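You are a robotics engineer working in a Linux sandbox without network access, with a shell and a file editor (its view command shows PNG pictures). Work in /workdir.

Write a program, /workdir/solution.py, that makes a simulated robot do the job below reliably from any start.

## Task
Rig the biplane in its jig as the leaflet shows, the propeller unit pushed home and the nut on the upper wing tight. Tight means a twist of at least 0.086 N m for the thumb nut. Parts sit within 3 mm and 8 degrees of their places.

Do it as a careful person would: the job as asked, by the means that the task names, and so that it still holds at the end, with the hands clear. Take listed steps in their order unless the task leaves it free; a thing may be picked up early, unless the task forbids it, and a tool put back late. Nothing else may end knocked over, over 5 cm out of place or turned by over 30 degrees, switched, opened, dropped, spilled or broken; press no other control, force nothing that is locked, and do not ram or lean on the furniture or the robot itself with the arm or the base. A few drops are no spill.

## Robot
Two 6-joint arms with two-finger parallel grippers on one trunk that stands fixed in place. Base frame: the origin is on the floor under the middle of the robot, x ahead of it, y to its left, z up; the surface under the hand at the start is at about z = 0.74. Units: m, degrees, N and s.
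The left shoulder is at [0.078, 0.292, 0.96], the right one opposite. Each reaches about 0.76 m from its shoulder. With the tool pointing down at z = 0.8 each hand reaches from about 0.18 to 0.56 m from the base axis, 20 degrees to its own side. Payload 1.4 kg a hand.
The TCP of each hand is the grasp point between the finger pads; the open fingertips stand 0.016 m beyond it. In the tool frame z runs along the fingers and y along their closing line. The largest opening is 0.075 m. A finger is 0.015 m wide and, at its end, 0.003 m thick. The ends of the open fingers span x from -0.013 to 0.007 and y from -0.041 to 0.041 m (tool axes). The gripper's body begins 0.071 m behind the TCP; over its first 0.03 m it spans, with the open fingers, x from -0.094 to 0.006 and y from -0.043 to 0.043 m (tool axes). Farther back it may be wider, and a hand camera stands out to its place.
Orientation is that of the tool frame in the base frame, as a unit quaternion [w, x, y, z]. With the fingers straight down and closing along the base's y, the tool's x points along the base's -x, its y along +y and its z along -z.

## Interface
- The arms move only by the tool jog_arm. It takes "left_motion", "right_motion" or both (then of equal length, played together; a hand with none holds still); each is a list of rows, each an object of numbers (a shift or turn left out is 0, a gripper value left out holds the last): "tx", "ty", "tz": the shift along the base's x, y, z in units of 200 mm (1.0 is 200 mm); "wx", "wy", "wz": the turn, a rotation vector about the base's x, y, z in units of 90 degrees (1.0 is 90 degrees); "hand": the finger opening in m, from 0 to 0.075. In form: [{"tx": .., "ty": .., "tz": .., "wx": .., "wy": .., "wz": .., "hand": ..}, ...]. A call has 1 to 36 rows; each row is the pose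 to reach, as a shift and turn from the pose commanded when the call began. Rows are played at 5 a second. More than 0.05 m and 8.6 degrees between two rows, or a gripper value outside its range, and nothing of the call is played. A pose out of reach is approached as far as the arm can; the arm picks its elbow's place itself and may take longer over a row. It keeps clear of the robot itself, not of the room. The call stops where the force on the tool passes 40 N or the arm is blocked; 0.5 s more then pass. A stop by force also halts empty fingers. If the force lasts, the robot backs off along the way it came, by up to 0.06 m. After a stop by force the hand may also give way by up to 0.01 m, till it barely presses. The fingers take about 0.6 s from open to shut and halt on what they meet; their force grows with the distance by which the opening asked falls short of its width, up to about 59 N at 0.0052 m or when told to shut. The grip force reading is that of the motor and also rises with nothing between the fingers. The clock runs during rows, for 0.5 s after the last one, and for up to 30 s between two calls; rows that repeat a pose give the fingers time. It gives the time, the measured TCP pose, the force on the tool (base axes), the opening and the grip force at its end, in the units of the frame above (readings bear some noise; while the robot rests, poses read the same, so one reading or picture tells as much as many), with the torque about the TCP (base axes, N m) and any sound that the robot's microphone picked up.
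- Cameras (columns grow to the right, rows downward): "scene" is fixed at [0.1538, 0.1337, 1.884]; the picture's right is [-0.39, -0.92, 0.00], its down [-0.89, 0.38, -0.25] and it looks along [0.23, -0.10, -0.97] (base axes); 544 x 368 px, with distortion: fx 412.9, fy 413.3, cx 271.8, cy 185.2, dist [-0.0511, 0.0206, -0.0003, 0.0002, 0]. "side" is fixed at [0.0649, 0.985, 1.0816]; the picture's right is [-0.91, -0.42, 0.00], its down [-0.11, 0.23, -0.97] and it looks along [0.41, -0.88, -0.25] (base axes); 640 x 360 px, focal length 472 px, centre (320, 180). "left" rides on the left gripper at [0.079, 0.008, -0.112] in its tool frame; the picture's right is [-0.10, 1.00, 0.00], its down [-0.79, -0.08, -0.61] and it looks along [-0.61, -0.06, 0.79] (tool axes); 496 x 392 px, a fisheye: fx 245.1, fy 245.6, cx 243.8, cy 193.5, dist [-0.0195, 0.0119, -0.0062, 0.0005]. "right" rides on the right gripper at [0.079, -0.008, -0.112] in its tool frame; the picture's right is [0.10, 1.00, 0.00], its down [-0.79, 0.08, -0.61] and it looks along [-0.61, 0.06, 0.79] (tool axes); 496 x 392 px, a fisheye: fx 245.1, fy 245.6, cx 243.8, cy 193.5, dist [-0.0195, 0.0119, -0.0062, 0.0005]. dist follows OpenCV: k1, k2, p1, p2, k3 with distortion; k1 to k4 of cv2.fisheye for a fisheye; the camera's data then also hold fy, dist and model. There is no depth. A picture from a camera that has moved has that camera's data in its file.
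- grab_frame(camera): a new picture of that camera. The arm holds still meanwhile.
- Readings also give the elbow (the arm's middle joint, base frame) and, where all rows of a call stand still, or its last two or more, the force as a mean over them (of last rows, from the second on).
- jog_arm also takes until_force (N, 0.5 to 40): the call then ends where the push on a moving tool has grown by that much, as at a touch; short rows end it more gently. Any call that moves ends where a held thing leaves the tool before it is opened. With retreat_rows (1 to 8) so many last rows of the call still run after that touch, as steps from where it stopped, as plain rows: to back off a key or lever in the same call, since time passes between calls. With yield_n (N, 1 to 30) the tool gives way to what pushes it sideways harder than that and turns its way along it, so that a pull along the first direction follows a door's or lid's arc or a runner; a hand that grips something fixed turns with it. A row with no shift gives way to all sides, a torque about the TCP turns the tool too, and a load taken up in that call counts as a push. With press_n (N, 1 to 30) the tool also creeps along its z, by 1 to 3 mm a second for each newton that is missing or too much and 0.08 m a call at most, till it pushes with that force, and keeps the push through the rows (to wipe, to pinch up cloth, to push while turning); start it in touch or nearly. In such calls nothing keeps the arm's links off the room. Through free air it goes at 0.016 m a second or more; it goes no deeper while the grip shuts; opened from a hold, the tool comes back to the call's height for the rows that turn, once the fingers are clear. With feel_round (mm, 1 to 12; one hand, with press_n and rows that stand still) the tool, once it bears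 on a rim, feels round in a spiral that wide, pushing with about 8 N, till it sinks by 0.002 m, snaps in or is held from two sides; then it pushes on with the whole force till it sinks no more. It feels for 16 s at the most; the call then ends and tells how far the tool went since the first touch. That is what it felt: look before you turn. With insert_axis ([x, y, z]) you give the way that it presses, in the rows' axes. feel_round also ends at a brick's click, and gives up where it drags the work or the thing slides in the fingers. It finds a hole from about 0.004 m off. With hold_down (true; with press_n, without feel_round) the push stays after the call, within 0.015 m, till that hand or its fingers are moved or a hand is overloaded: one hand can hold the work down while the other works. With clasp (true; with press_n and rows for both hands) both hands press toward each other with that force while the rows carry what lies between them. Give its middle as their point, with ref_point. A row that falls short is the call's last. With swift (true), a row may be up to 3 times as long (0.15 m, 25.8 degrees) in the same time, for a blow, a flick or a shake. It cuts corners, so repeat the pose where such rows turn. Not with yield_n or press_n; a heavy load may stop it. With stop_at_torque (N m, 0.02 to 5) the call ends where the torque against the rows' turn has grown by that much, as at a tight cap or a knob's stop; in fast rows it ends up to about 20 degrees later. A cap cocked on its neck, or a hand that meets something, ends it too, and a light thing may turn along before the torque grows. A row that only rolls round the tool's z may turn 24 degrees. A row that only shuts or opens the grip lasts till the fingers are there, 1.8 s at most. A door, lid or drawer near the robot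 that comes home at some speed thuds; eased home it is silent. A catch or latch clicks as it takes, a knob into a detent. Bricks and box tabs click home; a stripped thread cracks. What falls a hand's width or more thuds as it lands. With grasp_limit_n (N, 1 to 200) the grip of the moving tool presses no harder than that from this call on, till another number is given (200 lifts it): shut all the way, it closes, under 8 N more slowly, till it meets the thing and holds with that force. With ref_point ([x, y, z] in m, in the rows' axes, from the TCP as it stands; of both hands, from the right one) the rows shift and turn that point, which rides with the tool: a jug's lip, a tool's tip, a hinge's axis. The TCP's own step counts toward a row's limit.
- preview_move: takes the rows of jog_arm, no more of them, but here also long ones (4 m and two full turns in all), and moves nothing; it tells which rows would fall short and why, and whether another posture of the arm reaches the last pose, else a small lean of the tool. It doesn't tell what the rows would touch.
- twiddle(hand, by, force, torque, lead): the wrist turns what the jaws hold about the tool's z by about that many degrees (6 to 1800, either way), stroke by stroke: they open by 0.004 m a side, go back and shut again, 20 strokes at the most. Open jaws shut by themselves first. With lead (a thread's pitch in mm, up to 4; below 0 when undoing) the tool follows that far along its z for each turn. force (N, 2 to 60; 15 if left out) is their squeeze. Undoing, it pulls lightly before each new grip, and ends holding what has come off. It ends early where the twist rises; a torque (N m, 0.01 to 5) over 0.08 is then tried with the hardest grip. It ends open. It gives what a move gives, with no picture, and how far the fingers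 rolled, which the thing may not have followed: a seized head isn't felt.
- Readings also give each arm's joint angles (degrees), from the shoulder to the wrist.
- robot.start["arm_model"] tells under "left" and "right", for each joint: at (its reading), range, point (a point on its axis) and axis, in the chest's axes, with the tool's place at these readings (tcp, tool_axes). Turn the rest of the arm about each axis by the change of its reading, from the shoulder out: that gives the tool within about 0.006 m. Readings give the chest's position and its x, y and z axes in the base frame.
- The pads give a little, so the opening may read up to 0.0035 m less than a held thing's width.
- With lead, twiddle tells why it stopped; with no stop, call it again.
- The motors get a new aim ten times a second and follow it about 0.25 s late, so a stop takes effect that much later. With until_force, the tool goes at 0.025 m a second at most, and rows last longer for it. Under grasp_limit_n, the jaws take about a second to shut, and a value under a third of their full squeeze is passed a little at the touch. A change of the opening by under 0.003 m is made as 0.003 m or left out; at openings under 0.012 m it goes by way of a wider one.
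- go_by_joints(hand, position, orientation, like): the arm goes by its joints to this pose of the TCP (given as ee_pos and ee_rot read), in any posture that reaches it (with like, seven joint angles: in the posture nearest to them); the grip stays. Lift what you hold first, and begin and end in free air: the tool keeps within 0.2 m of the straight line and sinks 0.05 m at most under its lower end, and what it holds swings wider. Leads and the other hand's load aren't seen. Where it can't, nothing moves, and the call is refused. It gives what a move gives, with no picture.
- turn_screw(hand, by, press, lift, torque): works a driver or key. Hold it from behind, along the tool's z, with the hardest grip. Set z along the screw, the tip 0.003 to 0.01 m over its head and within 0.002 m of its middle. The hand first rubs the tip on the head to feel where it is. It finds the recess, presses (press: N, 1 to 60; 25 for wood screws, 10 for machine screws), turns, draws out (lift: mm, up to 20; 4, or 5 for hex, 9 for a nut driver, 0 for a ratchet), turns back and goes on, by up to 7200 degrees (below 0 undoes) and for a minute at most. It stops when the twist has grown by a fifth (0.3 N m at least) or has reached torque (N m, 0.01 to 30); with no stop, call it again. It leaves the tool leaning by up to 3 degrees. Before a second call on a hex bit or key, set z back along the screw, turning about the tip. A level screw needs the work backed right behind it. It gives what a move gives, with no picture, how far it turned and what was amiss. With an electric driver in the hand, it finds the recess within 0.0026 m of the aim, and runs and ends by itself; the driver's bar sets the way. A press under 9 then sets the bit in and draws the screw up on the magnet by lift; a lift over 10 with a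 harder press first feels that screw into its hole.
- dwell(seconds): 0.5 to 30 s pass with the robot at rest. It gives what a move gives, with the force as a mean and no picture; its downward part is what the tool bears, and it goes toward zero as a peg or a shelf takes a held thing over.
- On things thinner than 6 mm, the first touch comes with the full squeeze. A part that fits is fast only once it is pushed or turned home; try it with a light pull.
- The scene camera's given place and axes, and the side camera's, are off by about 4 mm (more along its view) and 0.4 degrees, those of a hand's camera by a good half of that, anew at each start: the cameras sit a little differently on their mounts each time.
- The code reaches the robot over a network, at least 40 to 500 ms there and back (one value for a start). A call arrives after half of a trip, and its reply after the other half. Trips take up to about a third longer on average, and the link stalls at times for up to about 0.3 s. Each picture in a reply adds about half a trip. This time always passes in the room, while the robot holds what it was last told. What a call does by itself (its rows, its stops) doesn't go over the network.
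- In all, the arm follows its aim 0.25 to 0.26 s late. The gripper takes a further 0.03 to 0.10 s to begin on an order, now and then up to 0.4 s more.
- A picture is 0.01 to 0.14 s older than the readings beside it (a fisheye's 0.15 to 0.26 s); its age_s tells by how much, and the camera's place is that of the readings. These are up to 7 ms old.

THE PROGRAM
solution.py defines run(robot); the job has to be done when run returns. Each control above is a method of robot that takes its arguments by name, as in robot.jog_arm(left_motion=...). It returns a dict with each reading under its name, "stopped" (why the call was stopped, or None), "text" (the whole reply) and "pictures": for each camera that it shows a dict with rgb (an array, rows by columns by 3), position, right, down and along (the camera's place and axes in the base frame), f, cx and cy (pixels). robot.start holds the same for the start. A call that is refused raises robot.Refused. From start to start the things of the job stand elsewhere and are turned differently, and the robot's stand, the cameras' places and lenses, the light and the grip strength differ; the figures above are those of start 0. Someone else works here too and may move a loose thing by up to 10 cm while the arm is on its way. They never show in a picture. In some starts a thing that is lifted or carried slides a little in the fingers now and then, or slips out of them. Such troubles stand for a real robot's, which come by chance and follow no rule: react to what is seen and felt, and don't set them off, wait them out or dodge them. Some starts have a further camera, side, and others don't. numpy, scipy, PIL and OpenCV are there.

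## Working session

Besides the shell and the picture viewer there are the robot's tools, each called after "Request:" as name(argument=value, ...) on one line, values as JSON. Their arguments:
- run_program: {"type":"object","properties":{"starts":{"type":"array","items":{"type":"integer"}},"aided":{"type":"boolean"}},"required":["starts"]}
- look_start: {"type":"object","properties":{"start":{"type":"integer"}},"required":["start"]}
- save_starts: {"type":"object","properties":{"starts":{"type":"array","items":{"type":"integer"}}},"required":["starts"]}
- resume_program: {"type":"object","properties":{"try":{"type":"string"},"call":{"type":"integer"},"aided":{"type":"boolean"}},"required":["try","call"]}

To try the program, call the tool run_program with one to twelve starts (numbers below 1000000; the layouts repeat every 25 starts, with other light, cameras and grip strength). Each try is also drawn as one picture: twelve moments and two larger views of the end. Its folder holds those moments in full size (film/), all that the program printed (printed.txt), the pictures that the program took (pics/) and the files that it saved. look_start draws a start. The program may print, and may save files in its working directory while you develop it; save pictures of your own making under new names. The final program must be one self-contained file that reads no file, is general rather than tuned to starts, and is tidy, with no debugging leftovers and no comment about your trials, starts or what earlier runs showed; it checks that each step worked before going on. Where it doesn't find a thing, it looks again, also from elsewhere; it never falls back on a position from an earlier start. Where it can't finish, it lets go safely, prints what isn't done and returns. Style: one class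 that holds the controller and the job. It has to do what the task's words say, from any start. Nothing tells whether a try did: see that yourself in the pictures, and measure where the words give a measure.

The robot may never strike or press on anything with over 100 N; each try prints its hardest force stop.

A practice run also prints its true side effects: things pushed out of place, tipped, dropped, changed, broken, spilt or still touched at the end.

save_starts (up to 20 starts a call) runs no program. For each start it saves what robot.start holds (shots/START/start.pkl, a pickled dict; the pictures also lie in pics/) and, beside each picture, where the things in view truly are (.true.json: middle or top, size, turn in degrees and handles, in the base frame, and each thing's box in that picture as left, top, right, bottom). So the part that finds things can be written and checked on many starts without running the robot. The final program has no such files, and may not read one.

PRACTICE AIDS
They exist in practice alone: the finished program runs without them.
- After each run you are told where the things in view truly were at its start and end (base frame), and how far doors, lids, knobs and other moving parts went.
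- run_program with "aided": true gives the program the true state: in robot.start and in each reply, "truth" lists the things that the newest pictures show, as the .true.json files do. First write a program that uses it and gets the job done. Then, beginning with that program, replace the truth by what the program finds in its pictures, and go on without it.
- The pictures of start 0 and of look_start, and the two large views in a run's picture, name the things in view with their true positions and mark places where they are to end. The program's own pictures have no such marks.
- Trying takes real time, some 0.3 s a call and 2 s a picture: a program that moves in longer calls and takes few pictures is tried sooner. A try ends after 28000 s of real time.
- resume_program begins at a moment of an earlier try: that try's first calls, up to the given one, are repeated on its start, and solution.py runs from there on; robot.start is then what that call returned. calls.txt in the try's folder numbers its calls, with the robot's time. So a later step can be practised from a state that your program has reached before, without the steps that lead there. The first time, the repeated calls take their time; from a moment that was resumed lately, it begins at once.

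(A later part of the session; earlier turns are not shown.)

```bash
cd /workdir; cat src/d_kit.py src/g_nut.py src/h_job.py
```

```text
# --------------------------------------------------------------------- kit

# Where the things are laid out, in mm from the jig, and how loosely (mm, degrees).
FIXTURES = dict(
    jig=(jig, (0, 0, 0), 8, 1), bench=(bench, (0, 0, 0), 8, 1), rack=(rack, (-70, 305, 0), 8, 1), stand=(stand, (13, -215, 0), 8, 1),
    tray=(tray, (72, -365, 0), 8, 1), leaflet=(leaflet, (245, -20, 0), 25, 3))


def site(centre, spread, yaw, width, slant=0, cost=0, count=2, roll=0):
    """Where a part can be gripped (mm), how the closing line is turned from y and how far it may slant about y (degrees)."""
    return centre, spread, yaw, count, width, slant, cost, roll


def part(model, paint, ups, sites, symmetry=(Z, 1, False), slack=0, holder=None, home=None):
    """A part: the ways it lies, its grips, its symmetry (axis, count, whether it flips), the tilt that it shrugs off, its holder."""
    return Bag(model=model, paint=paint, ups=ups, sites=sites, symmetry=symmetry, slack=slack, holder=holder, home=home)


def seat(on, at, depth, keys, way=-Z, slack=0, play=0.35, rest=0.8, gate=None, short=0, seesaw=()):
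    """A part's seat: on what and where it is, how deep the way in goes, the points that have to meet their mates, the tilt
    that it bears, how well they have to be lined up, how far short of home it should be and has to be when it is let go and
    how far short the hand aims (mm) and, if a push there tips the plane, the pivot and two corners of each patch where that
    can be stopped."""
    return Bag(on=on, at=np.array(at) * MM, depth=depth * MM, keys=np.array(keys) * MM, way=way, slack=slack, play=play * MM,
               rest=rest * MM, gate=(gate or depth - 2) * MM, short=short * MM, seesaw=np.array(seesaw) * MM)


WING_SITES = [site((0, 0, 2), (0, 85, 0), 90, 52, 12)] * 3 + [site((0, 0, 3.3), (0, 85, 0), 90, 52, cost=1)]
STRUT_SITES = [site((0, 0, 47), (3, 0, 8), 0, 3)] * 2 + [site((0, 0, 32), (2, 0, 8), 0, 3, cost=0.5), site((0, 0, 10), (2, 0, 4), 0, 3),
                                                          site((0, 0, 33), (0, 3, 6), 90, 12, cost=3)]
PARTS = {
    "lower wing": part(lower_wing, "red", [Z], WING_SITES, holder="rack", home=(0, 0, 14.8)),
    "fuselage": part(fuselage, "blue", [(-0.203, 0, 0.979), Z, (0, 0.94, 0.3), (0, -0.94, 0.3)],
                     [site((-5, 0, 18), (40, 0, 6), 0, 26)] * 3 + [site((97, 0, 18), (22, 0, 3), 0, 15.6, cost=2)], slack=12),
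    "tailplane": part(tailplane, "red", [Z], [site((0, 0, 1.5), (0, 16, 0), 90, 38, 10), site((0, 0, 3.3), (0, 14, 0), 90, 38, cost=1)] * 2
                      + [site((3, i * 38, 1.5), (6, 8, 0), 0, 3, roll=k * 90) for i in BOTH for k in BOTH],
                      holder="rack", home=(162, 0, 14.8)),
    "fin": part(fin, "cream", [Y, -Y], [site((4, 0, 35), (7, 0, 9), 0, 3)] * 2
                + [site((0, 0, 10), (2, 0, 5), 0, 3), site((5, 0, 27), (0, 3, 5), 90, 28.5, 13, 3)],
                holder="tray", home=(0, -36, 5)),
    "propeller": part(propeller, "orange", [Z, -Z], [site((-10, 0, 1), (4, 0, 5), 0, 22), site((-11, 0, 4), (2, 0, 2), 0, 22)], (X, 2, False), 12),
    "pylon": part(pylon, "birch", [Z, Y, X], [site((0, 0, 11), (10, 0, 7), 0, 12), site((0, 0, 11), (0, 3, 7), 90, 34, cost=1),
                                              site((0, 0, 11), (8, 2, 0), 0, 22, cost=1, roll=90)], (Z, 2, True), 14),
    "left strut": part(strut, "walnut", [Y], STRUT_SITES, (Z, 2, False), holder="tray", home=(0, 36, 5)),
    "right strut": part(strut, "walnut", [Y], STRUT_SITES, (Z, 2, False), holder="tray", home=(0, 0, 5)),
    "upper wing": part(upper_wing, "cream", [Z], WING_SITES, holder="rack", home=(82, 0, 14.8)),
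    "nut": part(nut, "yellow", [Z, Y, -Z], [site((0, 0, 8.2), (0, 0, 3), 0, 19.6, count=120)] * 3 + [site((0, 0, 6.4), (2, 2, 0), 0, 12.8, 0, 1, 120, 90)],
                (Z, 120, False), 25),
}
TAIL_SEESAW = [(80, 0, 10), (-48, -3, 28), (38, 3, 28)]
WING_SEESAW = np.array([(-2, 60, 0), (-16, -70, 4), (16, -25, 4), (-42, -6, 32), (-30, 6, 32), (26, -6, 32), (38, 6, 32),
                        (-20.5, 112, 0), (-20, 128, 0), (-18, 131, 0), (14, 132.5, 0)])
SEATS = {
    "lower wing": seat("jig", (0, 0, 44.8), 7.8, [(-12, -55, 0), (-12, 55, 0)]),
    "fuselage": seat("lower wing", (0, 0, 4), 5, [(-26, 0, -5), (60, 0, 5)]),
    "tailplane": seat("fuselage", (116, 0, 24), 4.2, [(-13, 0, 0), (13, 0, 0)], slack=3, seesaw=TAIL_SEESAW),
    "fin": seat("fuselage", (116, 0, 14.7), 12.3, [(-6, 0, 0), (6, 0, 0)], gate=7, seesaw=TAIL_SEESAW),
    "propeller": seat("fuselage", (-57.9, 0, 12.4), 14, [(14, -6, 0), (14, 6, 0)], X, play=0.6, rest=4.5, gate=9, short=1.5),
    "pylon": seat("fuselage", (-4, 0, 28), 35, [(-9, 0, 0), (9, 0, 0)]),
    "left strut": seat("lower wing", (-2, 96, 0), 11, [(-7, 0, 0), (7, 0, 0)], seesaw=WING_SEESAW),
    "right strut": seat("lower wing", (-2, -96, 0), 11, [(-7, 0, 0), (7, 0, 0)], seesaw=WING_SEESAW * (1, -1, 1)),
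    "upper wing": seat("fuselage", (-4, 0, 50), 13, [(-9, 0, 0), (9, 0, 0), (0, -60, 0), (0, 60, 0)]),
    "nut": seat("fuselage", (-13, 0, 58.8), 4.2, [(0, 0, 0)]),
}
# The two parts that carry all others, and the parts that are locked in by a later one.
PLANE = ("lower wing", "fuselage")
LOCKS = {"fuselage": "upper wing", "tailplane": "fin", "pylon": "upper wing", "left strut": "upper wing", "right strut": "upper wing", "upper wing": "nut"}
TABLE, OPEN, SQUEEZE, PASS, TRIES = 0.74, 0.075, 30, 2, 3
SPINNER, PAD = -34 * MM * X, 8 * MM * Z
# The nut's seat is where its thread takes; from there it is turned down onto the wing.
THREAD, THREAD_TURN, NUT_GRIP, NUT_OPENING, STROKE = 4.8 * MM, 6 * 360 * DEG, 5.8 * MM * Z, 0.032, 110 * DEG
PARKED = np.array([25, -25, 30, 80, 0, 0]) * DEG
DRIFT = np.array([0.08, 0.08, 0.1, 0.2, 0.2, 0.2]) * DEG


def mismatch(seen, expected):
    """How badly tones seen fit tones expected, allowing for light and shade."""
    miss = seen - expected
    return (norm(chroma(miss)) / (0.13 + 0.22 * norm(chroma(expected))))**2 + (miss.mean(-1) / 0.55)**2


def relief(hit, own):
    """The share of the light and shade on some rendered pixels that the lie and paint of their faces explain."""
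    inner = cv2.erode(own.reshape(hit.grid).astype(np.uint8), np.ones((3, 3), np.uint8), borderValue=0).ravel() > 0 if own.any() else own
    if inner.sum() < 20:
        return 0
    causes = np.nan_to_num(np.c_[hit.normal, tone(hit.colour).mean(1)]).reshape(hit.grid + (4,))
    causes, shades = cv2.GaussianBlur(causes, (0, 0), 0.7).reshape(-1, 4)[inner], hit.seen[inner, :2].mean(1)
    causes, shades = causes - causes.mean(0), shades - shades.mean()
    return 1 - (shades - causes @ np.linalg.lstsq(causes, shades, rcond=None)[0]).var() / (shades.var() + 1e-9)



    # ---- the nut

    def stroke(self, hand, tool, posture):
        """Postures that turn the tool clockwise round the stud, to both sides of a pose, by the turret and the wrist alone;
        the other joints stay as in a given posture.  Gives them and how far they make the tool tilt or rise."""
        seat, used = self.seat_of("nut"), [0, 3, 4, 5]
        about = lever(apply(seat, NUT_GRIP))
        goals, weights = seat @ turned(Z, np.linspace(0.5, -0.5, 9) * STROKE) @ tool, np.diag([1, 1, 0.1, 0.005, 0.005, 0.03]) @ about
        path = self.reach(hand, goals)
        path[:, 3] += (path[:, 1:3] - posture[1:3]).sum(1)
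        path[:, 1:3] = posture[1:3]
        for _ in range(4):
            frames = self.frames(hand, path)
            misses = np.array([lever(-place[:3, 3]) @ difference(goal, place) for goal, place in zip(goals, frames[:, 6])])
            path[:, used] += (np.linalg.pinv((weights @ screws(frames))[..., used]) @ (misses @ weights.T)[..., None])[..., 0]
        return path, norm(misses @ about.T * [1, 1, 1, 0.03, 0.03, 0.03]).max()

    def stance(self):
        """Chooses a hand and its pose, relative to the nut's seat, at the middle of the turning strokes."""
        seat, terrain, choices = self.seat_of("nut"), self.terrain("nut"), []
        for hand, lean, side in itertools.product(HANDS, np.arange(10, 50, 4) * DEG, np.arange(-30, 31, 15) * DEG):
            x, y, _ = -apply(inverse(seat), self.arms[hand].base[:3, 3])
            beyond = (NUT_GRIP[2] + THREAD - 2.5 * MM - 8 * MM * np.sin(lean)) / np.cos(lean)
            tool = pose(NUT_GRIP) @ turned(Z, np.arctan2(y, x) + side) @ turned(Y, np.pi - lean) @ pose((1 * MM, 0, beyond - 16 * MM))
            q = self.reach(hand, seat @ turned(Z, np.array([-0.35, 0, 0.35]) * STROKE) @ tool)
            if joint_room(q).min() > 2 * DEG:
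                path, wobble = self.stroke(hand, tool, q.mean(0))
                if joint_room(path).min() > 4 * DEG and self.fits(hand, path, terrain, 4 * MM, NUT_OPENING, False, 0.5 * MM).all():
                    choices.append((wobble + 0.1 * MM * max(12 - joint_room(q).min() / DEG, 0), hand, tool, q.mean(0)))
        if not choices:
            raise RuntimeError("the nut is out of reach")
        return min(choices, key=lambda choice: choice[0])[1:]

    def turn_nut(self, hand, tool, squeeze, steps):
        """Gives the nut a stroke or its first steps.  The fingers slip before the thread is harmed.  Gives the twist met."""
        arm = self.arms[hand]
        self.loosen("nut", six(0.3, 0.5))
        self.look(hand)
        seat = self.seat_of("nut")
        for _ in range(6):
            path = self.stroke(hand, tool, arm.q)[0][:steps + 1]
            goal = self.frames(hand, path[0])[6]
            goal[2, 3] = (seat @ tool)[2, 3]
            if self.correct(hand, goal, np.diag([1, 1, 0.55, 0, 0, 0]) @ lever(apply(seat, NUT_GRIP)), 1.3 * MM, (0, 2, 3, 4)):
                break
        self.send(hand, [arm.command] * 6, 0, grasp_limit_n=squeeze)
        held = arm.width > 0.016 and self.glide(hand, path[1:], learn=False) and arm.width > 0.016
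        twist = (STIFFNESS * (path[-1] - arm.q)) @ (path[-1] - path[-2]) / (STROKE / 8)
        log("stroke %d twist %.3f" % (squeeze, twist), "width %.1f" % (arm.width / MM), "nut", self.gaps("nut")[0] / MM, "tip", apply(inverse(seat) @ self.where(hand + " tool"), FINGERTIP.mean(0)) / MM)
        self.send(hand, [arm.q + arm.bias] * 2, NUT_OPENING)
        if not held:
            self.lift(hand)
            raise RuntimeError("the fingers lost the nut")
        self.glide(hand, path[-2::-1])
        return twist

    def tighten(self):
        """Runs the nut down its stud, and then gives it short, firm strokes till some have met much more twist than the first ones."""
        hand, tool, posture = self.stance()
        log("stance", hand, posture / DEG)
        if not self.clear(hand) or not self.travel(hand, self.reach(hand, pose(0.03 * Z) @ self.frames(hand, self.stroke(hand, tool, posture)[0][0])[6]), NUT_OPENING):
            raise RuntimeError("there is no way to the nut")
        self.look(hand)
        self.settle(hand, self.frames(hand, self.stroke(hand, tool, posture)[0][0])[6], 1.2 * MM)
        self.checkpoint("stance")
        rise = felt = 0
        for count in range(45):
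            firm = self.turned > THREAD_TURN or rise > 0.07
            steps = 3 - count % 2 if firm else 8
            self.twists.append(self.turn_nut(hand, tool, 25 if firm else 17, steps))
            self.turned += steps / 8 * STROKE
            rise = self.twists[-1] - np.median(self.twists[:12])
            felt = firm * (felt + max(rise - 0.04, 0))
            self.tight = felt > 0.4 and self.height("nut") < 1.8 * MM - THREAD
            if self.tight:
                break
        self.lift(hand)
        if not self.tight:
            raise RuntimeError("the nut isn't tight")

    # ---- taking stock

    def lay_out(self, origin):
        """Expects the fixtures and the parts in their holders as they belong round a jig at this pose."""
        for name, (_, place, shift, turn) in FIXTURES.items():
            self.put(name, origin @ pose(np.array(place) * MM), six((shift, shift, 0.1), (0.02, 0.02, turn)))
        for name, part in PARTS.items():
            if part.holder:
                self.put(name, self.where(part.holder) @ pose(np.array(part.home) * MM), six((5, 5, 0.3), (1, 1, 2)))

    def find_bench(self):
        """Finds the bench and its fixtures in the scene camera's picture."""
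        shot, cell = self.shoot("scene"), 0.004
        floor = np.stack(np.meshgrid(np.arange(0, 1.1, cell), np.arange(-1, 1, cell), [TABLE], indexing="ij"), -1)[:, :, 0]
        pixels = project(shot.lens, apply(inverse(self.where("scene")), floor)).astype(np.float32)
        above = chroma(tone(cv2.remap(shot.image, pixels, None, cv2.INTER_LINEAR, borderMode=cv2.BORDER_REPLICATE))).astype(np.float32)
        patch = np.stack(np.meshgrid(np.arange(-0.2, 0.2, cell), np.arange(-0.52, 0.54, cell), [0], indexing="ij"), -1)[:, :, 0]
        results = []
        for turn in np.arange(-20, 21, 2) * DEG:
            self.lay_out(turned(Z, turn))
            hit = cast(self.bodies()[0][:len(self.present)], pose((0, 0, 6)), unit(patch.reshape(-1, 3) - 6 * Z))
            colours = np.where(np.isnan(hit.colour), PAINTS["birch"], hit.colour).reshape(patch.shape)
            _, merit, _, (j, i) = cv2.minMaxLoc(cv2.matchTemplate(above, chroma(tone(colours)).astype(np.float32), cv2.TM_CCOEFF_NORMED))
            results.append((merit, turn, floor[i, j] - patch[0, 0]))
        _, turn, place = max(results, key=lambda result: result[0])
        self.lay_out(pose(place, turn * Z))
        self.balance(shot)
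        self.forget("leaflet")
        for name in sorted(self.present, key=lambda name: name != "bench"):
            self.fit(shot, [name], 0.3)
        self.balance(shot)
        self.find_leaflet(shot)
        gauge = self.slopes("jig")[[0, 1, 5]]
        gain = self.covariance @ gauge.T @ np.linalg.inv(gauge @ self.covariance @ gauge.T)
        self.covariance = self.covariance - 0.9999 * gain @ gauge @ self.covariance
        return shot

    def find_leaflet(self, shot):
        """Finds the leaflet, which stands somewhere behind the jig, by the bench that it hides."""
        self.forget("leaflet")
        hit = self.render(shot, 3)
        usable = (hit.body == self.present.index("bench")) & ~hit.vague
        green = hit.seen @ [-0.5, 1, -0.5]
        hidden = np.clip((np.percentile(green[usable], 65) - green) / 0.1 - 1, -1, 1) * usable
        places = self.where("jig") @ pose(self.rng.uniform((0.19, -0.2, 0), (0.3, 0.2, 0), (3000, 3)), self.rng.normal(size=(3000, 1)) * 3 * DEG * Z)
        outlines = project(shot.lens, apply(inverse(self.where("scene")) @ places, self.shapes["leaflet"].corners)) / 3
        merits = []
        for corners in outlines:
            covered = cv2.fillConvexPoly(np.zeros(hit.grid, np.float32), cv2.convexHull(np.int32(16 * corners)), 1, shift=4)
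            merits.append(covered.ravel() @ hidden)
        self.put("leaflet", places[np.argmax(merits)], six((6, 6, 0.1), (0.3, 0.3, 2)))
        self.fit(shot, ["leaflet"])

    def take_stock(self):
        """Finds all things and learns the arms' errors from a few views of the fixtures."""
        for hand in HANDS:
            self.resume(hand, PARKED * [np.sign(self.arms[hand].base[1, 3]), 1, 1, 1, 1, 1])
        shot = self.find_bench()
        for name, part in PARTS.items():
            if not part.holder:
                self.search(shot, name)
                self.unsure.add(name)
        for hand in HANDS:
            self.find_fingers(self.look(hand))
        for hand, fixtures in (("left", ("jig", "rack", "jig", "rack")), ("right", ("jig", "tray", "stand", "tray"))):
            for name, far in zip(fixtures, (0.32, 0.28, 0.24, 0.22)):
                if self.view(hand, self.middle(name), [name, hand + " tool"], distances=(far, far + 0.06)):
                    self.look(hand)
            self.park(hand)
        self.surveyed = True

    # ---- the job

    def nearer(self, point):
        """The hands, the one first whose shoulder is nearer to a point."""
        return sorted(HANDS, key=lambda hand: norm(self.arms[hand].base[:3, 3] - point))

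    def inspect(self, name):
        """Has a close look at where a part is believed to be.  Gives whether it is there."""
        for attempt in range(3):
            target = self.middle(name)
            hand = next((hand for hand in self.nearer(target) if self.clear(hand) and self.view(hand, target, [name], distances=(0.15, 0.28))), None)
            if hand is None:
                return self.sees(self.look("scene"), name)
            shot = self.look(hand)
            if not self.sees(shot, name) or name in self.unsure and name not in self.fitted and not attempt:
                if not self.search(shot, name, target):
                    return False
                if (self.fit(shot, [name], 0.4) or 0) < 0.4 or norm(self.middle(name) - target) > 0.03:
                    continue
            if self.doubt(name) < 1.5 * MM:
                return True
        return self.sees(self.look(hand), name)

    def find(self, name):
        """Makes sure where a loose part lies, looking all over the bench if need be."""
        if name in self.present and self.inspect(name):
            return
        self.forget(name)
        self.unsure.add(name)
        for hand in HANDS:
            self.park(hand)
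        if self.search(self.look("scene"), name) and self.inspect(name):
            return
        for y, x in itertools.product((0, -0.2, 0.2, -0.38, 0.38), (-0.06, 0.16)):
            self.forget(name)
            target = apply(self.where("jig"), (x, y, 0))
            hand = self.nearer(target)[0]
            if self.clear(hand) and self.view(hand, target, [hand + " tool"], distances=(0.25, 0.35)):
                if self.search(self.look(hand), name) and self.inspect(name):
                    return
        raise RuntimeError(f"the {name} wasn't found")

    def move(self, name, carry):
        """Takes a part and, if it is bound for a spot, puts it there."""
        hand = HANDS[carry.hand]
        if self.take(name, carry) and carry.goal == "spot" and not self.put_down(hand):
            self.set_aside(hand)

    def fetch(self, name):
        """Gets a part into a hand with a grip that suits its seat, by way of other places or grips if need be.  Gives the hand."""
        for _ in range(10):
            hand = self.holder(name)
            if hand and self.arms[hand].grip.tries:
                return hand
            if not hand:
                self.find(name)
            carry = self.plan(name)
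            if carry:
                self.move(name, carry)
            elif hand and PARTS[name].holder and self.allows(hand, self.seat_of(name) @ self.arms[hand].grip.end):
                return hand
            elif any(self.held()):
                self.set_aside(max(HANDS, key=lambda hand: (bool(self.arms[hand].load), self.arms[hand].load != name)))
            else:
                break
        raise RuntimeError(f"the {name} couldn't be gripped")

    def fit_in(self, hand):
        """Takes the part in a hand into its seat, with the other hand's help, and lets go."""
        arm, other = self.arms[hand], OTHER[hand]
        name, seat = arm.load, SEATS[arm.load]
        tries, arm.grip.tries = arm.grip.tries, 0
        self.note_seat(hand)
        if not (self.allows(hand, self.seat_of(name) @ arm.grip.end) and self.clear(hand)
                and self.travel(hand, self.reach(hand, self.aim(hand, seat.depth + 0.012)))):
            raise RuntimeError(f"there is no way to the seat of the {name}")
        arm.grip.tries = max(tries - 1, 0)
        self.look(hand)
        self.watch(other, name)
        if not any([self.sees(shot, name) for shot in self.look_twice(hand)]):
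            raise RuntimeError(f"the {name} can't be made out in the hand")
        retreat = self.guard(other, name) if len(seat.seesaw) and not self.arms[other].load else None
        if retreat is not None and self.doubt(name, seat.on) > 2 * MM:
            self.lift(other, retreat)
            self.watch(other, name)
            retreat = None
        self.checkpoint("ready " + name)
        if self.insert(hand):
            self.checkpoint("inserted " + name)
            self.let_go(hand, six(1, 1.5))
        else:
            self.slide(hand, self.aim(hand, seat.depth + 0.015))
        if retreat is not None:
            self.lift(other, retreat)
        if arm.load:
            raise RuntimeError(f"the {name} didn't go in")

    def mount(self, name):
        """Fits a part and checks that it is home."""
        hand = self.fetch(name)
        self.fit_in(hand)
        self.fitted.append(name)
        if not self.confirm(name, self.look_twice(hand)):
            raise RuntimeError(f"the {name} isn't home")
        self.unsure.discard(name)
        if name == "propeller":
            self.push_home()
        if not self.is_level(1.5 * MM):
            raise RuntimeError("the plane doesn't rest in its jig")
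        self.checkpoint("fitted " + name)

    def confirm(self, name, shots):
        """Whether some pictures or a closer look show a fitted part at home.  If not, it counts as loose again."""
        self.show(name, "confirm " + name)
        home = any(self.sees(shot, name) for shot in shots) and self.is_home(name) or self.inspect(name) and self.is_home(name, 1.5 * MM)
        if home:
            self.put(name, self.where(name), six(0.2, 0.3), SEATS[name].on)
        else:
            self.show(name, "DISPLACED " + name)
            self.fitted.remove(name)
            self.put(name, self.where(name), six(1, 1.5))
        return home

    def push_home(self):
        """Presses on the propeller's spinner till the cowling is at the nose."""
        for _ in range(3):
            if self.press("propeller", SPINNER, 15) and self.inspect("propeller") and self.is_within("propeller", 1.3 * MM):
                return
            self.show("propeller", "pressed")
        if not self.is_within("propeller", 2 * MM):
            raise RuntimeError("the propeller isn't pushed home")

    def make_room(self):
        """Looks up the parts whose places are in doubt, and moves those that would be in the way later on, or out of reach."""
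        for name in [name for name in PARTS if name in self.unsure and name not in self.fitted + self.held()]:
            for _ in range(4):
                self.find(name)
                carry = None if PARTS[name].holder else self.plan(name, early=True)
                if carry is None or carry.goal != "spot":
                    break
                self.move(name, carry)
            self.unsure.discard(name)

    def review(self):
        """Checks those fitted parts that could still be put right.  Gives whether all are home."""
        for hand in HANDS:
            if not self.park(hand):
                self.lift(hand)
        shots = [self.look(hand) for hand in HANDS if self.clear(hand) and self.view(hand, self.mouth("pylon"), self.fitted, distances=(0.22, 0.32))]
        count = len(self.fitted)
        for name in reversed(PARTS):
            if name in self.fitted and LOCKS.get(name) not in self.fitted and not (self.tight and name == "nut"):
                self.confirm(name, shots)
        return len(self.fitted) == count

    def carry_on(self, upset):
        """Does what is left of the job, after a check of the plane if something has gone wrong."""
        if not self.surveyed:
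            self.take_stock()
            self.checkpoint("stock")
        if upset and self.fitted:
            self.review()
        for hand, arm in self.arms.items():
            if arm.load and not arm.grip.tries and not PARTS[arm.load].holder:
                self.set_aside(hand)
        for name in PARTS:
            if name not in self.fitted:
                self.make_room()
                self.mount(name)
        if not self.tight:
            self.tighten()
            self.checkpoint("tight")
        if not self.review():
            raise RuntimeError("a part has left its place")
        if not self.is_within("propeller", 1.3 * MM):
            self.push_home()

    def work(self):
        """Does the job, going on after mishaps, and leaves the hands empty and clear."""
        troubles = []
        while len(troubles) < 14 and not (troubles and troubles.count(troubles[-1]) > 4):
            try:
                self.carry_on(bool(troubles))
                break
            except (RuntimeError, ValueError, self.robot.Refused) as trouble:
                log("TROUBLE", trouble if isinstance(trouble, RuntimeError) else traceback.format_exc())
                self.checkpoint("trouble")
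                troubles.append(str(trouble))
        else:
            print("Not done:", ", ".join([f"{name} not fitted" for name in PARTS if name not in self.fitted] + ["nut not tight"] * (not self.tight) + troubles[-1:]))
        for hand in HANDS:
            self.put_away(hand)

    def put_away(self, hand):
        """Empties a hand and takes it clear of the work."""
        with contextlib.suppress(RuntimeError, ValueError, self.robot.Refused):
            if self.arms[hand].load:
                self.set_aside(hand)
        with contextlib.suppress(RuntimeError, ValueError, self.robot.Refused):
            if self.arms[hand].load:
                over = apply(self.where("jig"), (-0.06, 0.18 * np.sign(self.arms[hand].base[1, 3]), 0.15)) - self.middle(self.arms[hand].load)
                self.travel(hand, self.reach(hand, pose(over) @ self.where(hand + " tool")))
                self.slide(hand, pose((2 * MM - self.clearance(self.arms[hand].load)) * Z) @ self.where(hand + " tool"))
                self.let_go(hand, six(3, 7))
        with contextlib.suppress(RuntimeError, ValueError, self.robot.Refused):
            if not self.park(hand):
                self.lift(hand)
                self.park(hand)


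def run(robot):
    Rigger(robot).work()
```

```bash
cd /workdir; cat src/e_sense.py
```

```text
class Rigger:
    """The controller of both arms and the job."""

    def __init__(self, robot):
        self.robot, self.rng = robot, np.random.default_rng(0)
        self.nodes, self.state, self.covariance = {}, np.zeros(0), np.zeros((0, 0))
        self.shapes = {name: build(entry[0]()) for name, entry in FIXTURES.items()}
        self.shapes.update({name: build(part.model(), 5) for name, part in PARTS.items()})
        self.pieces = [Bag(link=link, jaw=jaw, shape=build(solids, spacing)) for link, jaw, spacing, solids in robot_pieces()]
        self.present, self.fitted, self.unsure, self.arms = [], [], set(), {}
        self.surveyed, self.tight, self.turned, self.twists = False, False, 0, []
        start = robot.start
        self.lenses = {camera: lens_of(start["pictures"][camera]) for camera in HANDS + ("scene",)}
        self.add_node("scene", None, camera_pose(start["pictures"]["scene"]), six((5, 5, 10), 0.5))
        for hand in HANDS:
            shoulder = np.add(start["chest position"], start["arm_model"][hand]["point"][0] * (X + Y))
            self.add_node(hand + " base", None, pose(shoulder), six(12, 1))
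            errors = self.add_states(np.r_[np.array([1, 1.5, 1.5, 3, 3, 3, 0.01, 0.05, 0.1, 0.3, 0.4, 0.4]) * DEG, DRIFT])
            self.state[errors][6:12] = np.array([0, 0.05, 0.1, 0.6, 0.7, 0.5]) * DEG
            self.arms[hand] = Bag(base=pose(shoulder), errors=errors, q=None, command=None, width=OPEN, opening=OPEN, load=None,
                                  grip=None, friction=FRICTION.copy(), pulses=np.array([PULSE, PULSE]), offset=np.zeros(3))
            mount = inverse(self.read_pose(start, hand)) @ camera_pose(start["pictures"][hand])
            self.add_node(hand, hand + " tool", mount, six(1.8, 0.22))
        self.note(start)
        for name in self.shapes:
            self.add_node(name, None, pose(), six(1, 1))

    # ---- what is believed

    def add_states(self, sigmas):
        span = slice(len(self.state), len(self.state) + len(sigmas))
        self.state = np.r_[self.state, 0 * sigmas]
        self.covariance = np.pad(self.covariance, (0, len(sigmas)))
        self.covariance[span, span] = np.diag(sigmas**2)
        return span

    def learn(self, before, rows, misses, weights):
        """A step of the filter's iterated update.  Gives the covariance that it would leave."""
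        weighted = rows.T * weights
        learnt = np.linalg.solve(np.eye(len(before)) + self.covariance @ weighted @ rows, self.covariance)
        self.state = before + learnt @ weighted @ (misses + rows @ (self.state - before))
        return (learnt + learnt.T) / 2

    def add_node(self, name, parent, anchor, sigmas):
        self.nodes[name] = Bag(parent=parent, anchor=anchor, span=self.add_states(sigmas))

    def put(self, name, place, sigmas, parent=None):
        """Starts anew with the belief that a thing is at a pose, lying still or riding with a parent."""
        node = self.nodes[name]
        node.parent, node.anchor = parent, place if parent is None else inverse(self.where(parent)) @ place
        self.state[node.span], self.covariance[node.span], self.covariance[:, node.span] = 0, 0, 0
        self.loosen(name, sigmas)
        if name not in self.present:
            self.present.append(name)

    def loosen(self, name, sigmas):
        """Allows for a thing having shifted and turned about its middle, or about the pads that hold it."""
        node = self.nodes[name]
        middle = node.anchor[:3, :3] @ self.shapes[name].middle if name in self.shapes else np.zeros(3)
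        root = lever(node.anchor[:3, 3] - PAD if name in self.held() else -middle) * sigmas
        self.covariance[node.span, node.span] += root @ root.T

    def forget(self, name):
        if name in self.present:
            self.present.remove(name)

    def held(self):
        return [arm.load for arm in self.arms.values()]

    def holder(self, name):
        return next((hand for hand, arm in self.arms.items() if arm.load == name), None)

    def riders(self, *names):
        """Some things and all that is fitted on them."""
        on_top = [other for other in self.fitted if self.nodes[other].parent in names]
        return list(names) + (self.riders(*on_top) if on_top else [])

    def flex(self, hand, q):
        """How far the links truly are from the motors' angles."""
        offset, sag, drift = self.state[self.arms[hand].errors].reshape(3, 6)
        return offset + drift + sag * weight_torques(links(np.eye(4), q + offset))

    def frames(self, hand, q=None):
        q = self.arms[hand].q if q is None else q
        return links(self.where(hand + " base"), q + self.flex(hand, q))

    def reach(self, hand, tools):
        """The motors' angles that truly bring the tool to poses."""
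        q = joints_for(self.where(hand + " base"), tools)
        return q - self.flex(hand, q - self.state[self.arms[hand].errors][:6])

    def where(self, name):
        if name.endswith(" tool"):
            return self.frames(name.split()[0])[6]
        node = self.nodes[name]
        own = shifted(node.anchor, self.state[node.span])
        return own if node.parent is None else self.where(node.parent) @ own

    def slopes(self, name):
        """How a thing shifts and turns about the origin with the filter's state."""
        if name is None:
            return np.zeros((6, len(self.state)))
        if name.endswith(" tool"):
            hand = name.split()[0]
            frames, out = self.frames(hand), self.slopes(hand + " base")
            twists = screws(frames)
            out[:, self.arms[hand].errors] = np.hstack([twists, twists * weight_torques(frames), twists])
            return out
        node = self.nodes[name]
        out, axes = self.slopes(node.parent), np.eye(3) if node.parent is None else self.where(node.parent)[:3, :3]
        out[:, node.span] = lever(-self.where(name)[:3, 3]) @ np.kron(np.eye(2), axes)
        return out

    def middle(self, name):
        return apply(self.where(name), self.shapes[name].middle)

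    def doubt(self, name, reference="jig", covariance=None):
        """By how much a thing or a tool may be off from where it is believed to be beside another."""
        point, radius = (self.middle(name), self.shapes[name].radius) if name in self.shapes else (self.where(name)[:3, 3], 0.03)
        slopes = np.r_[1, 1, 1, [0.6 * radius] * 3][:, None] * (lever(point) @ (self.slopes(name) - self.slopes(reference)))
        return np.sqrt(np.trace(slopes @ (self.covariance if covariance is None else covariance) @ slopes.T))

    @staticmethod
    def read_pose(reply, hand):
        return pose(reply[hand + "_ee_pos"], Rotation.from_quat(np.roll(reply[hand + "_ee_rot"], -1)).as_rotvec())

    def note(self, reply):
        """Takes in the readings of a reply."""
        for hand, arm in self.arms.items():
            q = (np.delete(reply[hand + "_joint angles"], 2) - [0, 0, 90, 0, 90, 0]) * JOINT_SIGNS[hand] * DEG
            frames, weights = links(arm.base, q), 1 / six(0.1, 0.05)
            system = np.vstack([weights[:, None] * (lever(frames[6, :3, 3]) @ screws(frames)), np.eye(6) / (0.035 * DEG)])
            misses = np.r_[weights * difference(self.read_pose(reply, hand), frames[6]), np.zeros(6)]
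            self.assume(hand, q + np.linalg.lstsq(system, misses, rcond=None)[0])
            arm.width, (arm.bias, arm.band) = reply[hand + "_gripper_width"], self.friction(hand, arm.q)

    def friction(self, hand, q):
        """The middles and half widths of the joints' dead bands at postures."""
        torques = np.abs(weight_torques(links(np.eye(4), q)))
        return [own + growth * torques for own, growth in zip(self.arms[hand].friction, LOAD_FRICTION)]

    def assume(self, hand, q):
        """Has the arm at these angles; what was learnt about its last posture fades with the way."""
        arm = self.arms[hand]
        way = 0 if arm.q is None else norm(q - arm.q)
        arm.q, drift = q, slice(arm.errors.stop - 6, arm.errors.stop)
        kept = np.exp(-way / 0.8 - 0.1 * min(way / (0.1 * DEG), 1)**2)
        self.state[drift] *= kept
        self.covariance[drift] *= kept
        self.covariance[:, drift] *= kept
        self.covariance[drift, drift] += np.diag(DRIFT**2) * (1 - kept**2)
        self.loosen(hand + " base", six(0.3, 0) * np.sqrt(way))

    def jolt(self, hand, size):
        """Allows for an arm having given way."""
        drift = slice(self.arms[hand].errors.stop - 6, self.arms[hand].errors.stop)
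        self.covariance[drift, drift] += np.diag(size * DRIFT)**2

    # ---- seeing

    def arm_bodies(self, hand):
        frames, half = self.frames(hand), self.arms[hand].width / 2
        return [(piece.shape, frames[piece.link] @ pose(piece.jaw * half * Y)) for piece in self.pieces]

    def bodies(self):
        """The shapes and poses of all that is known, and which of them have no colours to rely on."""
        bodies = [(self.shapes[name], self.where(name)) for name in self.present] + self.arm_bodies("left") + self.arm_bodies("right")
        return bodies, [i for i in range(len(bodies)) if i >= len(self.present) or self.present[i] == "leaflet"]

    def edges_of(self, camera, names, spacing):
        bodies, vague = self.bodies()
        wanted, arms = [self.present.index(name) for name in names], range(len(self.present), len(bodies))
        return outline(bodies, wanted, self.lenses[camera], self.where(camera), spacing, arms, [i for i in vague if i not in wanted])

    def edge_rows(self, camera, edges):
        """The edge points' pixels as now believed, and how they move along their normals with the state."""
        groups = [(edges.body == i, self.present[i]) for i in np.unique(edges.body)]
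        points = np.zeros_like(edges.point)
        for k, name in groups:
            points[k] = apply(self.where(name), edges.point[k])
        pixels, slopes = edge_slopes(self.lenses[camera], self.where(camera), points, edges.normal)
        rows, eye = np.zeros((len(points), len(self.state))), self.slopes(camera)
        for k, name in groups:
            rows[k] = slopes[k] @ (self.slopes(name) - eye)
        return pixels, slopes, rows

    def edge_noise(self, camera, edges, sigma=0.5):
        return (sigma**2 + (0.3 * MM * self.lenses[camera].focal[0] / edges.depth)**2) / edges.weight

    def shoot(self, camera):
        """Takes a picture; again, with new readings, if the arm has crept on since the last ones."""
        arm = self.arms.get(camera)
        for _ in range(3):
            picture = self.robot.grab_frame(camera=camera)["pictures"][camera]
            if not arm:
                break
            before, offset = arm.q, (links(arm.base, arm.q)[6] @ self.nodes[camera].anchor)[:3, 3] - picture["position"]
            if norm(offset - arm.offset) < 1.5 * MM:
                break
            self.note(self.robot.dwell(seconds=0.5))
            if norm(arm.q - before) < 0.2 * DEG:
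                arm.offset = offset
                break
        return Bag(camera=camera, lens=self.lenses[camera], image=picture["rgb"].astype(np.float32), tint=np.zeros(3), seen={})

    def render(self, shot, stride, name=None):
        """Pixels on a grid, all over the picture or round one thing, and what they are believed to show."""
        low, high = np.zeros(2), shot.lens.size
        if name:
            corners = project(shot.lens, apply(inverse(self.where(shot.camera)) @ self.where(name), self.shapes[name].corners))
            low, high = np.clip([corners.min(0), corners.max(0) + 1], 0, high)
            stride = max(stride, int(np.sqrt(np.prod(high - low) / 3000)))
        pixels = np.stack(np.meshgrid(*(np.arange(int(a), int(b), stride) for a, b in zip(low, high))), -1)
        bodies, vague = self.bodies()
        hit = cast(bodies, self.where(shot.camera), rays_of(shot.lens, pixels.reshape(-1, 2)))
        hit.pixel, hit.grid, hit.area = pixels.reshape(-1, 2), pixels.shape[:2], stride**2
        hit.vague = np.isin(hit.body, vague) | ~in_picture(shot.lens, hit.pixel)
        hit.seen = tone(shot.image[hit.pixel[:, 1], hit.pixel[:, 0]]) - shot.tint
        return hit

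    def balance(self, shot):
        """Finds the picture's brightness and colour cast."""
        hit = self.render(shot, 11)
        usable = (hit.body >= 0) & ~hit.vague
        if usable.sum() > 10:
            shot.tint = shot.tint + np.median(hit.seen[usable] - tone(hit.colour[usable]), 0)

    def fit(self, shot, names, least=0.3):
        """Fits things' edges to a picture and, if they fit well enough, learns from it.  Gives how well."""
        camera, before, covariance = shot.camera, self.state.copy(), self.covariance
        scale = 1
        for _ in range(3):
            edges = self.edges_of(camera, names, 9)
            if len(edges.depth) < 6:
                break
            _, slopes, _ = self.edge_rows(camera, edges)
            relative = self.slopes(names[0]) - self.slopes(camera)
            loose = relative @ covariance @ relative.T
            spread = scale * np.sqrt(np.mean(((slopes @ loose) * slopes).sum(1)))
            if spread < 0.8:
                break
            step = best_step(match(shot.image, edges, int(min(3 * spread + 3, 48)), shot.tint), slopes, scale**2 * loose, self.rng)
            self.state = self.state + covariance @ relative.T @ np.linalg.solve(loose + 1e-12 * np.eye(6), step)
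            if spread < 4:
                break
            scale *= 0.3
        for reach, sigmas in ((5, (2, 1.4, 1)), (3, (1, 0.7, 0.6))):
            edges = self.edges_of(camera, names, 5)
            if len(edges.depth) < 6:
                self.state = before
                return None
            match(shot.image, edges, reach, shot.tint)
            for sigma in sigmas:
                pixels, _, rows = self.edge_rows(camera, edges)
                miss, sure = choose(edges, ((pixels - edges.pixel) * edges.normal).sum(1), sigma)
                learnt = self.learn(before, rows, miss, sure / self.edge_noise(camera, edges, sigma))
        counts = np.minimum(edges.contrast / 0.4, 1) * edges.weight
        for i in np.unique(edges.body):
            k = edges.body == i
            shot.seen[self.present[i]] = Bag(count=counts[k].sum(), fit=counts[k] @ sure[k] / (counts[k].sum() + 1e-9))
        quality = counts @ sure / (counts.sum() + 1)
        if quality >= least:
            self.covariance = learnt
        else:
            self.state = before
        return quality

    def find_fingers(self, shot):
        """Learns how a hand's camera sits from where it sees the rims of the fingers."""
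        hand, before = shot.camera, self.state.copy()
        rims = np.array(FINGER_RIMS) * MM + self.arms[hand].width / 2 * Y
        rims = np.concatenate([rims, rims[:, ::-1] * [1, -1, 1]])
        points = apply(self.where(hand + " tool"), np.linspace(rims[:, :-1], rims[:, 1:], 9).reshape(9, -1, 3))
        middles = (points[1:] + points[:-1]).reshape(-1, 3) / 2
        sides = np.tile([tone(np.array(PAINTS["robot"])), [np.nan] * 3], (len(middles), 1, 1))
        for reach, sigma in ((9, 3), (6, 2), (4, 1.2), (3, 0.8)):
            ways = np.diff(project(shot.lens, apply(inverse(self.where(hand)), points)), axis=0).reshape(-1, 2)
            normals = unit(ways)[:, ::-1] * [-1, 1]
            pixels, slopes = edge_slopes(shot.lens, self.where(hand), middles, normals)
            edges = match(shot.image, Bag(pixel=pixels, normal=normals, length=8 * norm(ways), sides=sides), reach, shot.tint)
            miss, sure = choose(edges, np.zeros(len(pixels)), sigma)
            learnt = self.learn(before, slopes @ (self.slopes(hand + " tool") - self.slopes(hand)), miss, sure / sigma**2)
        self.covariance = learnt

    def look(self, camera):
        """Takes a picture and learns from all the things that it shows."""
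        shot = self.shoot(camera)
        self.balance(shot)
        parts = [name for name in self.present if name in PARTS]
        for name in parts:
            self.loosen(name, six(0.04, 0.03))
        doubts = {name: self.doubt(name) for name in self.present if name != "jig"}
        steady = ["jig"] + [name for name in doubts if doubts[name] < 1.5 * MM and name not in self.held() + ["leaflet"]]
        shot.quality = self.fit(shot, steady, 0.35)
        if shot.quality is not None and shot.quality < 0.35 and camera in HANDS:
            self.jolt(camera, 3)
            shot.quality = self.fit(shot, steady)
        self.balance(shot)
        for name in sorted(doubts, key=lambda name: name in PARTS):
            if name not in steady:
                self.fit(shot, [name], 0.4)
        for name in parts:
            if name in shot.seen and shot.seen[name].count > 8 + 200 * self.shapes[name].radius * (name not in self.fitted + self.held()):
                if shot.seen[name].fit < 0.35 or name in self.held() or self.fits_partly(shot, name):
                    self.refit(shot, name)
                if name in self.fitted and name != "nut" and not self.is_home(name, 0.5 * MM):
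                    self.reseat(shot, name)
        self.unsure |= {name for name in parts if name in shot.seen and shot.seen[name].count > 12 and shot.seen[name].fit < 0.2}
        return shot

    def refit(self, shot, name):
        """Tries whether a part fits a picture clearly better if it is taken to have moved."""
        covariance, seen = self.covariance.copy(), shot.seen[name]
        least = max(1.25 * seen.fit, 0.55 if name in self.fitted and name not in PLANE else 0.38)
        sigmas = six((0.7, 0.3, 0.7), (1, 2, 1)) if name in self.held() else six(0.7, 1.5)
        slid = [six(80 * self.shapes[name].radius * (X + (Z if name in self.held() else Y)), 0.3)] * self.fits_partly(shot, name)
        for doubt in [sigmas] + slid + [4.5 * sigmas] * int(seen.fit < 0.35):
            self.loosen(name, doubt)
            if (self.fit(shot, [name], least) or 0) >= least:
                return
        self.covariance, shot.seen[name] = covariance, seen

    def reseat(self, shot, name):
        """Takes a part to be in its seat if that fits a picture as well as the present belief."""
        state, covariance, node, seen = self.state.copy(), self.covariance.copy(), Bag(**vars(self.nodes[name])), shot.seen[name]
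        self.put(name, self.seat_of(name), six(0.4, 0.8), SEATS[name].on)
        if self.fit(shot, [name], 0) is None or shot.seen[name].fit < max(0.95 * seen.fit, 0.3):
            self.state, self.covariance, self.nodes[name], shot.seen[name] = state, covariance, node, seen
        log("reseat", name, "%.2f %.2f" % (seen.fit, shot.seen[name].fit), self.gaps(name).ravel() / MM)

    @staticmethod
    def sees(shot, name):
        """Whether a picture bears out that a thing is where it is believed to be."""
        return name in shot.seen and shot.seen[name].count > 5 and shot.seen[name].fit > 0.3

    def fits_partly(self, shot, name):
        """Whether a part that isn't fitted fits a picture no better than it would after sliding along its length."""
        return name not in self.fitted and bool(shot.seen[name].fit < 0.3 + 2 * self.shapes[name].radius)

    def belie(self, shots, name):
        """Whether pictures that ought to show a thing do not."""
        return sum(shot.seen[name].count for shot in shots if name in shot.seen) > 20 and not any(self.sees(shot, name) for shot in shots)

    def evidence(self, shot, name):
        """For each of a part's paints, how much better each pixel fits it than what lies behind; and that scene."""
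        self.forget(name)
        behind = self.render(shot, 2)
        expected = tone(behind.colour).reshape(behind.grid + (3,))
        seen = tone(cv2.blur(shot.image, (2, 2), anchor=(0, 0))[::2, ::2]) - shot.tint
        usual = np.nan_to_num([mismatch(seen, np.roll(expected, (i, j), (0, 1))) for i, j in ((0, 0), (1, 0), (-1, 0), (0, 1), (0, -1))], nan=3).min(0)
        usable = ~behind.vague.reshape(behind.grid)
        return {paint: np.clip(np.minimum(usual, 6) - np.minimum(mismatch(seen, tone(0.9 * np.array(PAINTS[paint]))), 6), -4, 4) * usable
                for paint in set(self.shapes[name].paints)}, behind

    def search(self, shot, name, near=None):
        """Looks for a loose part in a picture, anywhere on the bench or near a point, in all the ways that it can lie.
        Gives whether it was found."""
        shape, part, eye = self.shapes[name], PARTS[name], self.where(shot.camera)
        believed = [self.where(name)] if self.sees(shot, name) else []
        before = self.state.copy(), self.covariance.copy(), Bag(**vars(self.nodes[name])), list(self.present)
        evidence, behind = self.evidence(shot, name)
        spots = apply(eye, rays_of(shot.lens, behind.pixel + 0.5) * behind.depth[:, None])
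        odds = np.maximum(cv2.blur(evidence[part.paint], (2, 2)).ravel() - 0.8, 0)**2
        odds *= (norm(np.maximum(np.abs(spots - self.middle("bench")) - np.ptp(self.shapes["bench"].corners, axis=0) / 2, 0)) < 0.12)
        if near is not None:
            odds *= norm(spots - near) < shape.radius + 0.06
        terrain, some = self.terrain(), self.rng.permutation(len(shape.skin))[:120]
        points, paints = shape.skin[some], shape.skin_paints[some]

        def rest(places):
            world = apply(places, points)
            places[:, 2, 3] += (np.maximum(height_at(terrain, world), TABLE) - world[..., 2]).max(1)
            return places

        def merit(places):
            pixels = np.rint(project(shot.lens, apply(inverse(eye) @ places, points)) / 2 - 0.25).astype(int)
            u, v = np.clip(pixels, 0, np.array(behind.grid[::-1]) - 1).transpose(2, 0, 1)
            return sum(evidence[paint][v[:, paints == paint], u[:, paints == paint]].sum(1) for paint in set(paints))

        choices = [self.try_pose(shot, name, place, evidence, 2) for place in believed]
        for up, tilt in itertools.product(part.ups, (0, 5)) if odds.sum() >= 4 else ():
            n = 2500
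            places = turned(Z, self.rng.uniform(0, 2 * np.pi, n)) @ upright(up)
            spot, anchor = spots[self.rng.choice(len(odds), n, p=odds / odds.sum())], self.rng.choice(points[paints == part.paint], n)
            ray = eye[:3, 3] - spot
            for _ in range(2):
                held = (places @ np.c_[anchor, np.ones(n)][..., None])[:, :3, 0]
                lift = np.clip(held[:, 2] - spot[:, 2], 0, 0.08) / ray[:, 2]
                places[:, :3, 3] += spot + lift[:, None] * ray - held
                places = rest(places)
            for size in (1, 0.6, 0.35, 0.2):
                elite = places[np.argsort(-merit(places))[:30]]
                steps = self.rng.normal(size=(360, 6)) * six((5, 5, 0), (tilt, tilt, 12)) * size
                centred = shifted(np.repeat(elite, 12, 0) @ pose(shape.middle), steps) @ pose(-shape.middle)
                places = np.concatenate([elite, rest(centred)])
            place, count = places[merit(places).argmax()], 12 if name == "nut" and not up[2] and not tilt and shot.camera in HANDS else 1
            for turn in np.arange(count) * 2 * np.pi / count:
                spun = shifted(place @ pose(shape.middle), np.r_[0 * Z, turn * Z]) @ pose(-shape.middle)
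                choices.append(self.try_pose(shot, name, spun, evidence, 1 + 0.6 * tilt))
        best = max(choices, key=lambda choice: choice.merit, default=Bag(merit=0))
        self.state, self.covariance, self.nodes[name], self.present = before
        if best.merit > 0:
            self.put(name, best.place, six(1, 2))
            self.covariance[self.nodes[name].span, self.nodes[name].span] += best.covariance
        return best.merit > 0

    def try_pose(self, shot, name, place, evidence, tilt):
        """Fits a part from a guessed pose, leaving the beliefs about all else as they are, and rates it.
        Upright poses count for more, and so do those that are given less leave to tilt.  The nut's outline tells too little."""
        span, coarse = self.nodes[name].span, max(1, norm(place[:3, 3] - self.where(shot.camera)[:3, 3]) / 0.5)
        self.put(name, place, six((3 * coarse, 3 * coarse, 0.4 * tilt), (tilt, tilt, 6)))
        state, covariance = self.state.copy(), self.covariance.copy()
        quality = self.fit(shot, [name], 0) or 0
        hit = self.render(shot, 1, name)
        own = (hit.body == self.present.index(name)) & in_picture(shot.lens, hit.pixel)
        paints, (u, v) = np.array(self.shapes[name].paints)[hit.face[own]], hit.pixel[own].T // 2
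        total = sum(evidence[paint][v[paints == paint], u[paints == paint]].sum() for paint in set(paints))
        odds = (1 if place[2, 2] > 0.8 else 0.8) * (1 - 0.04 * tilt) * (0.02 + relief(hit, own)**2 if name == "nut" and shot.camera in HANDS else 1)
        choice = Bag(place=self.where(name), covariance=self.covariance[span, span], merit=(total - 0.4 * own.sum()) * hit.area * quality * odds)
        self.state, self.covariance = state, covariance
        return choice
```

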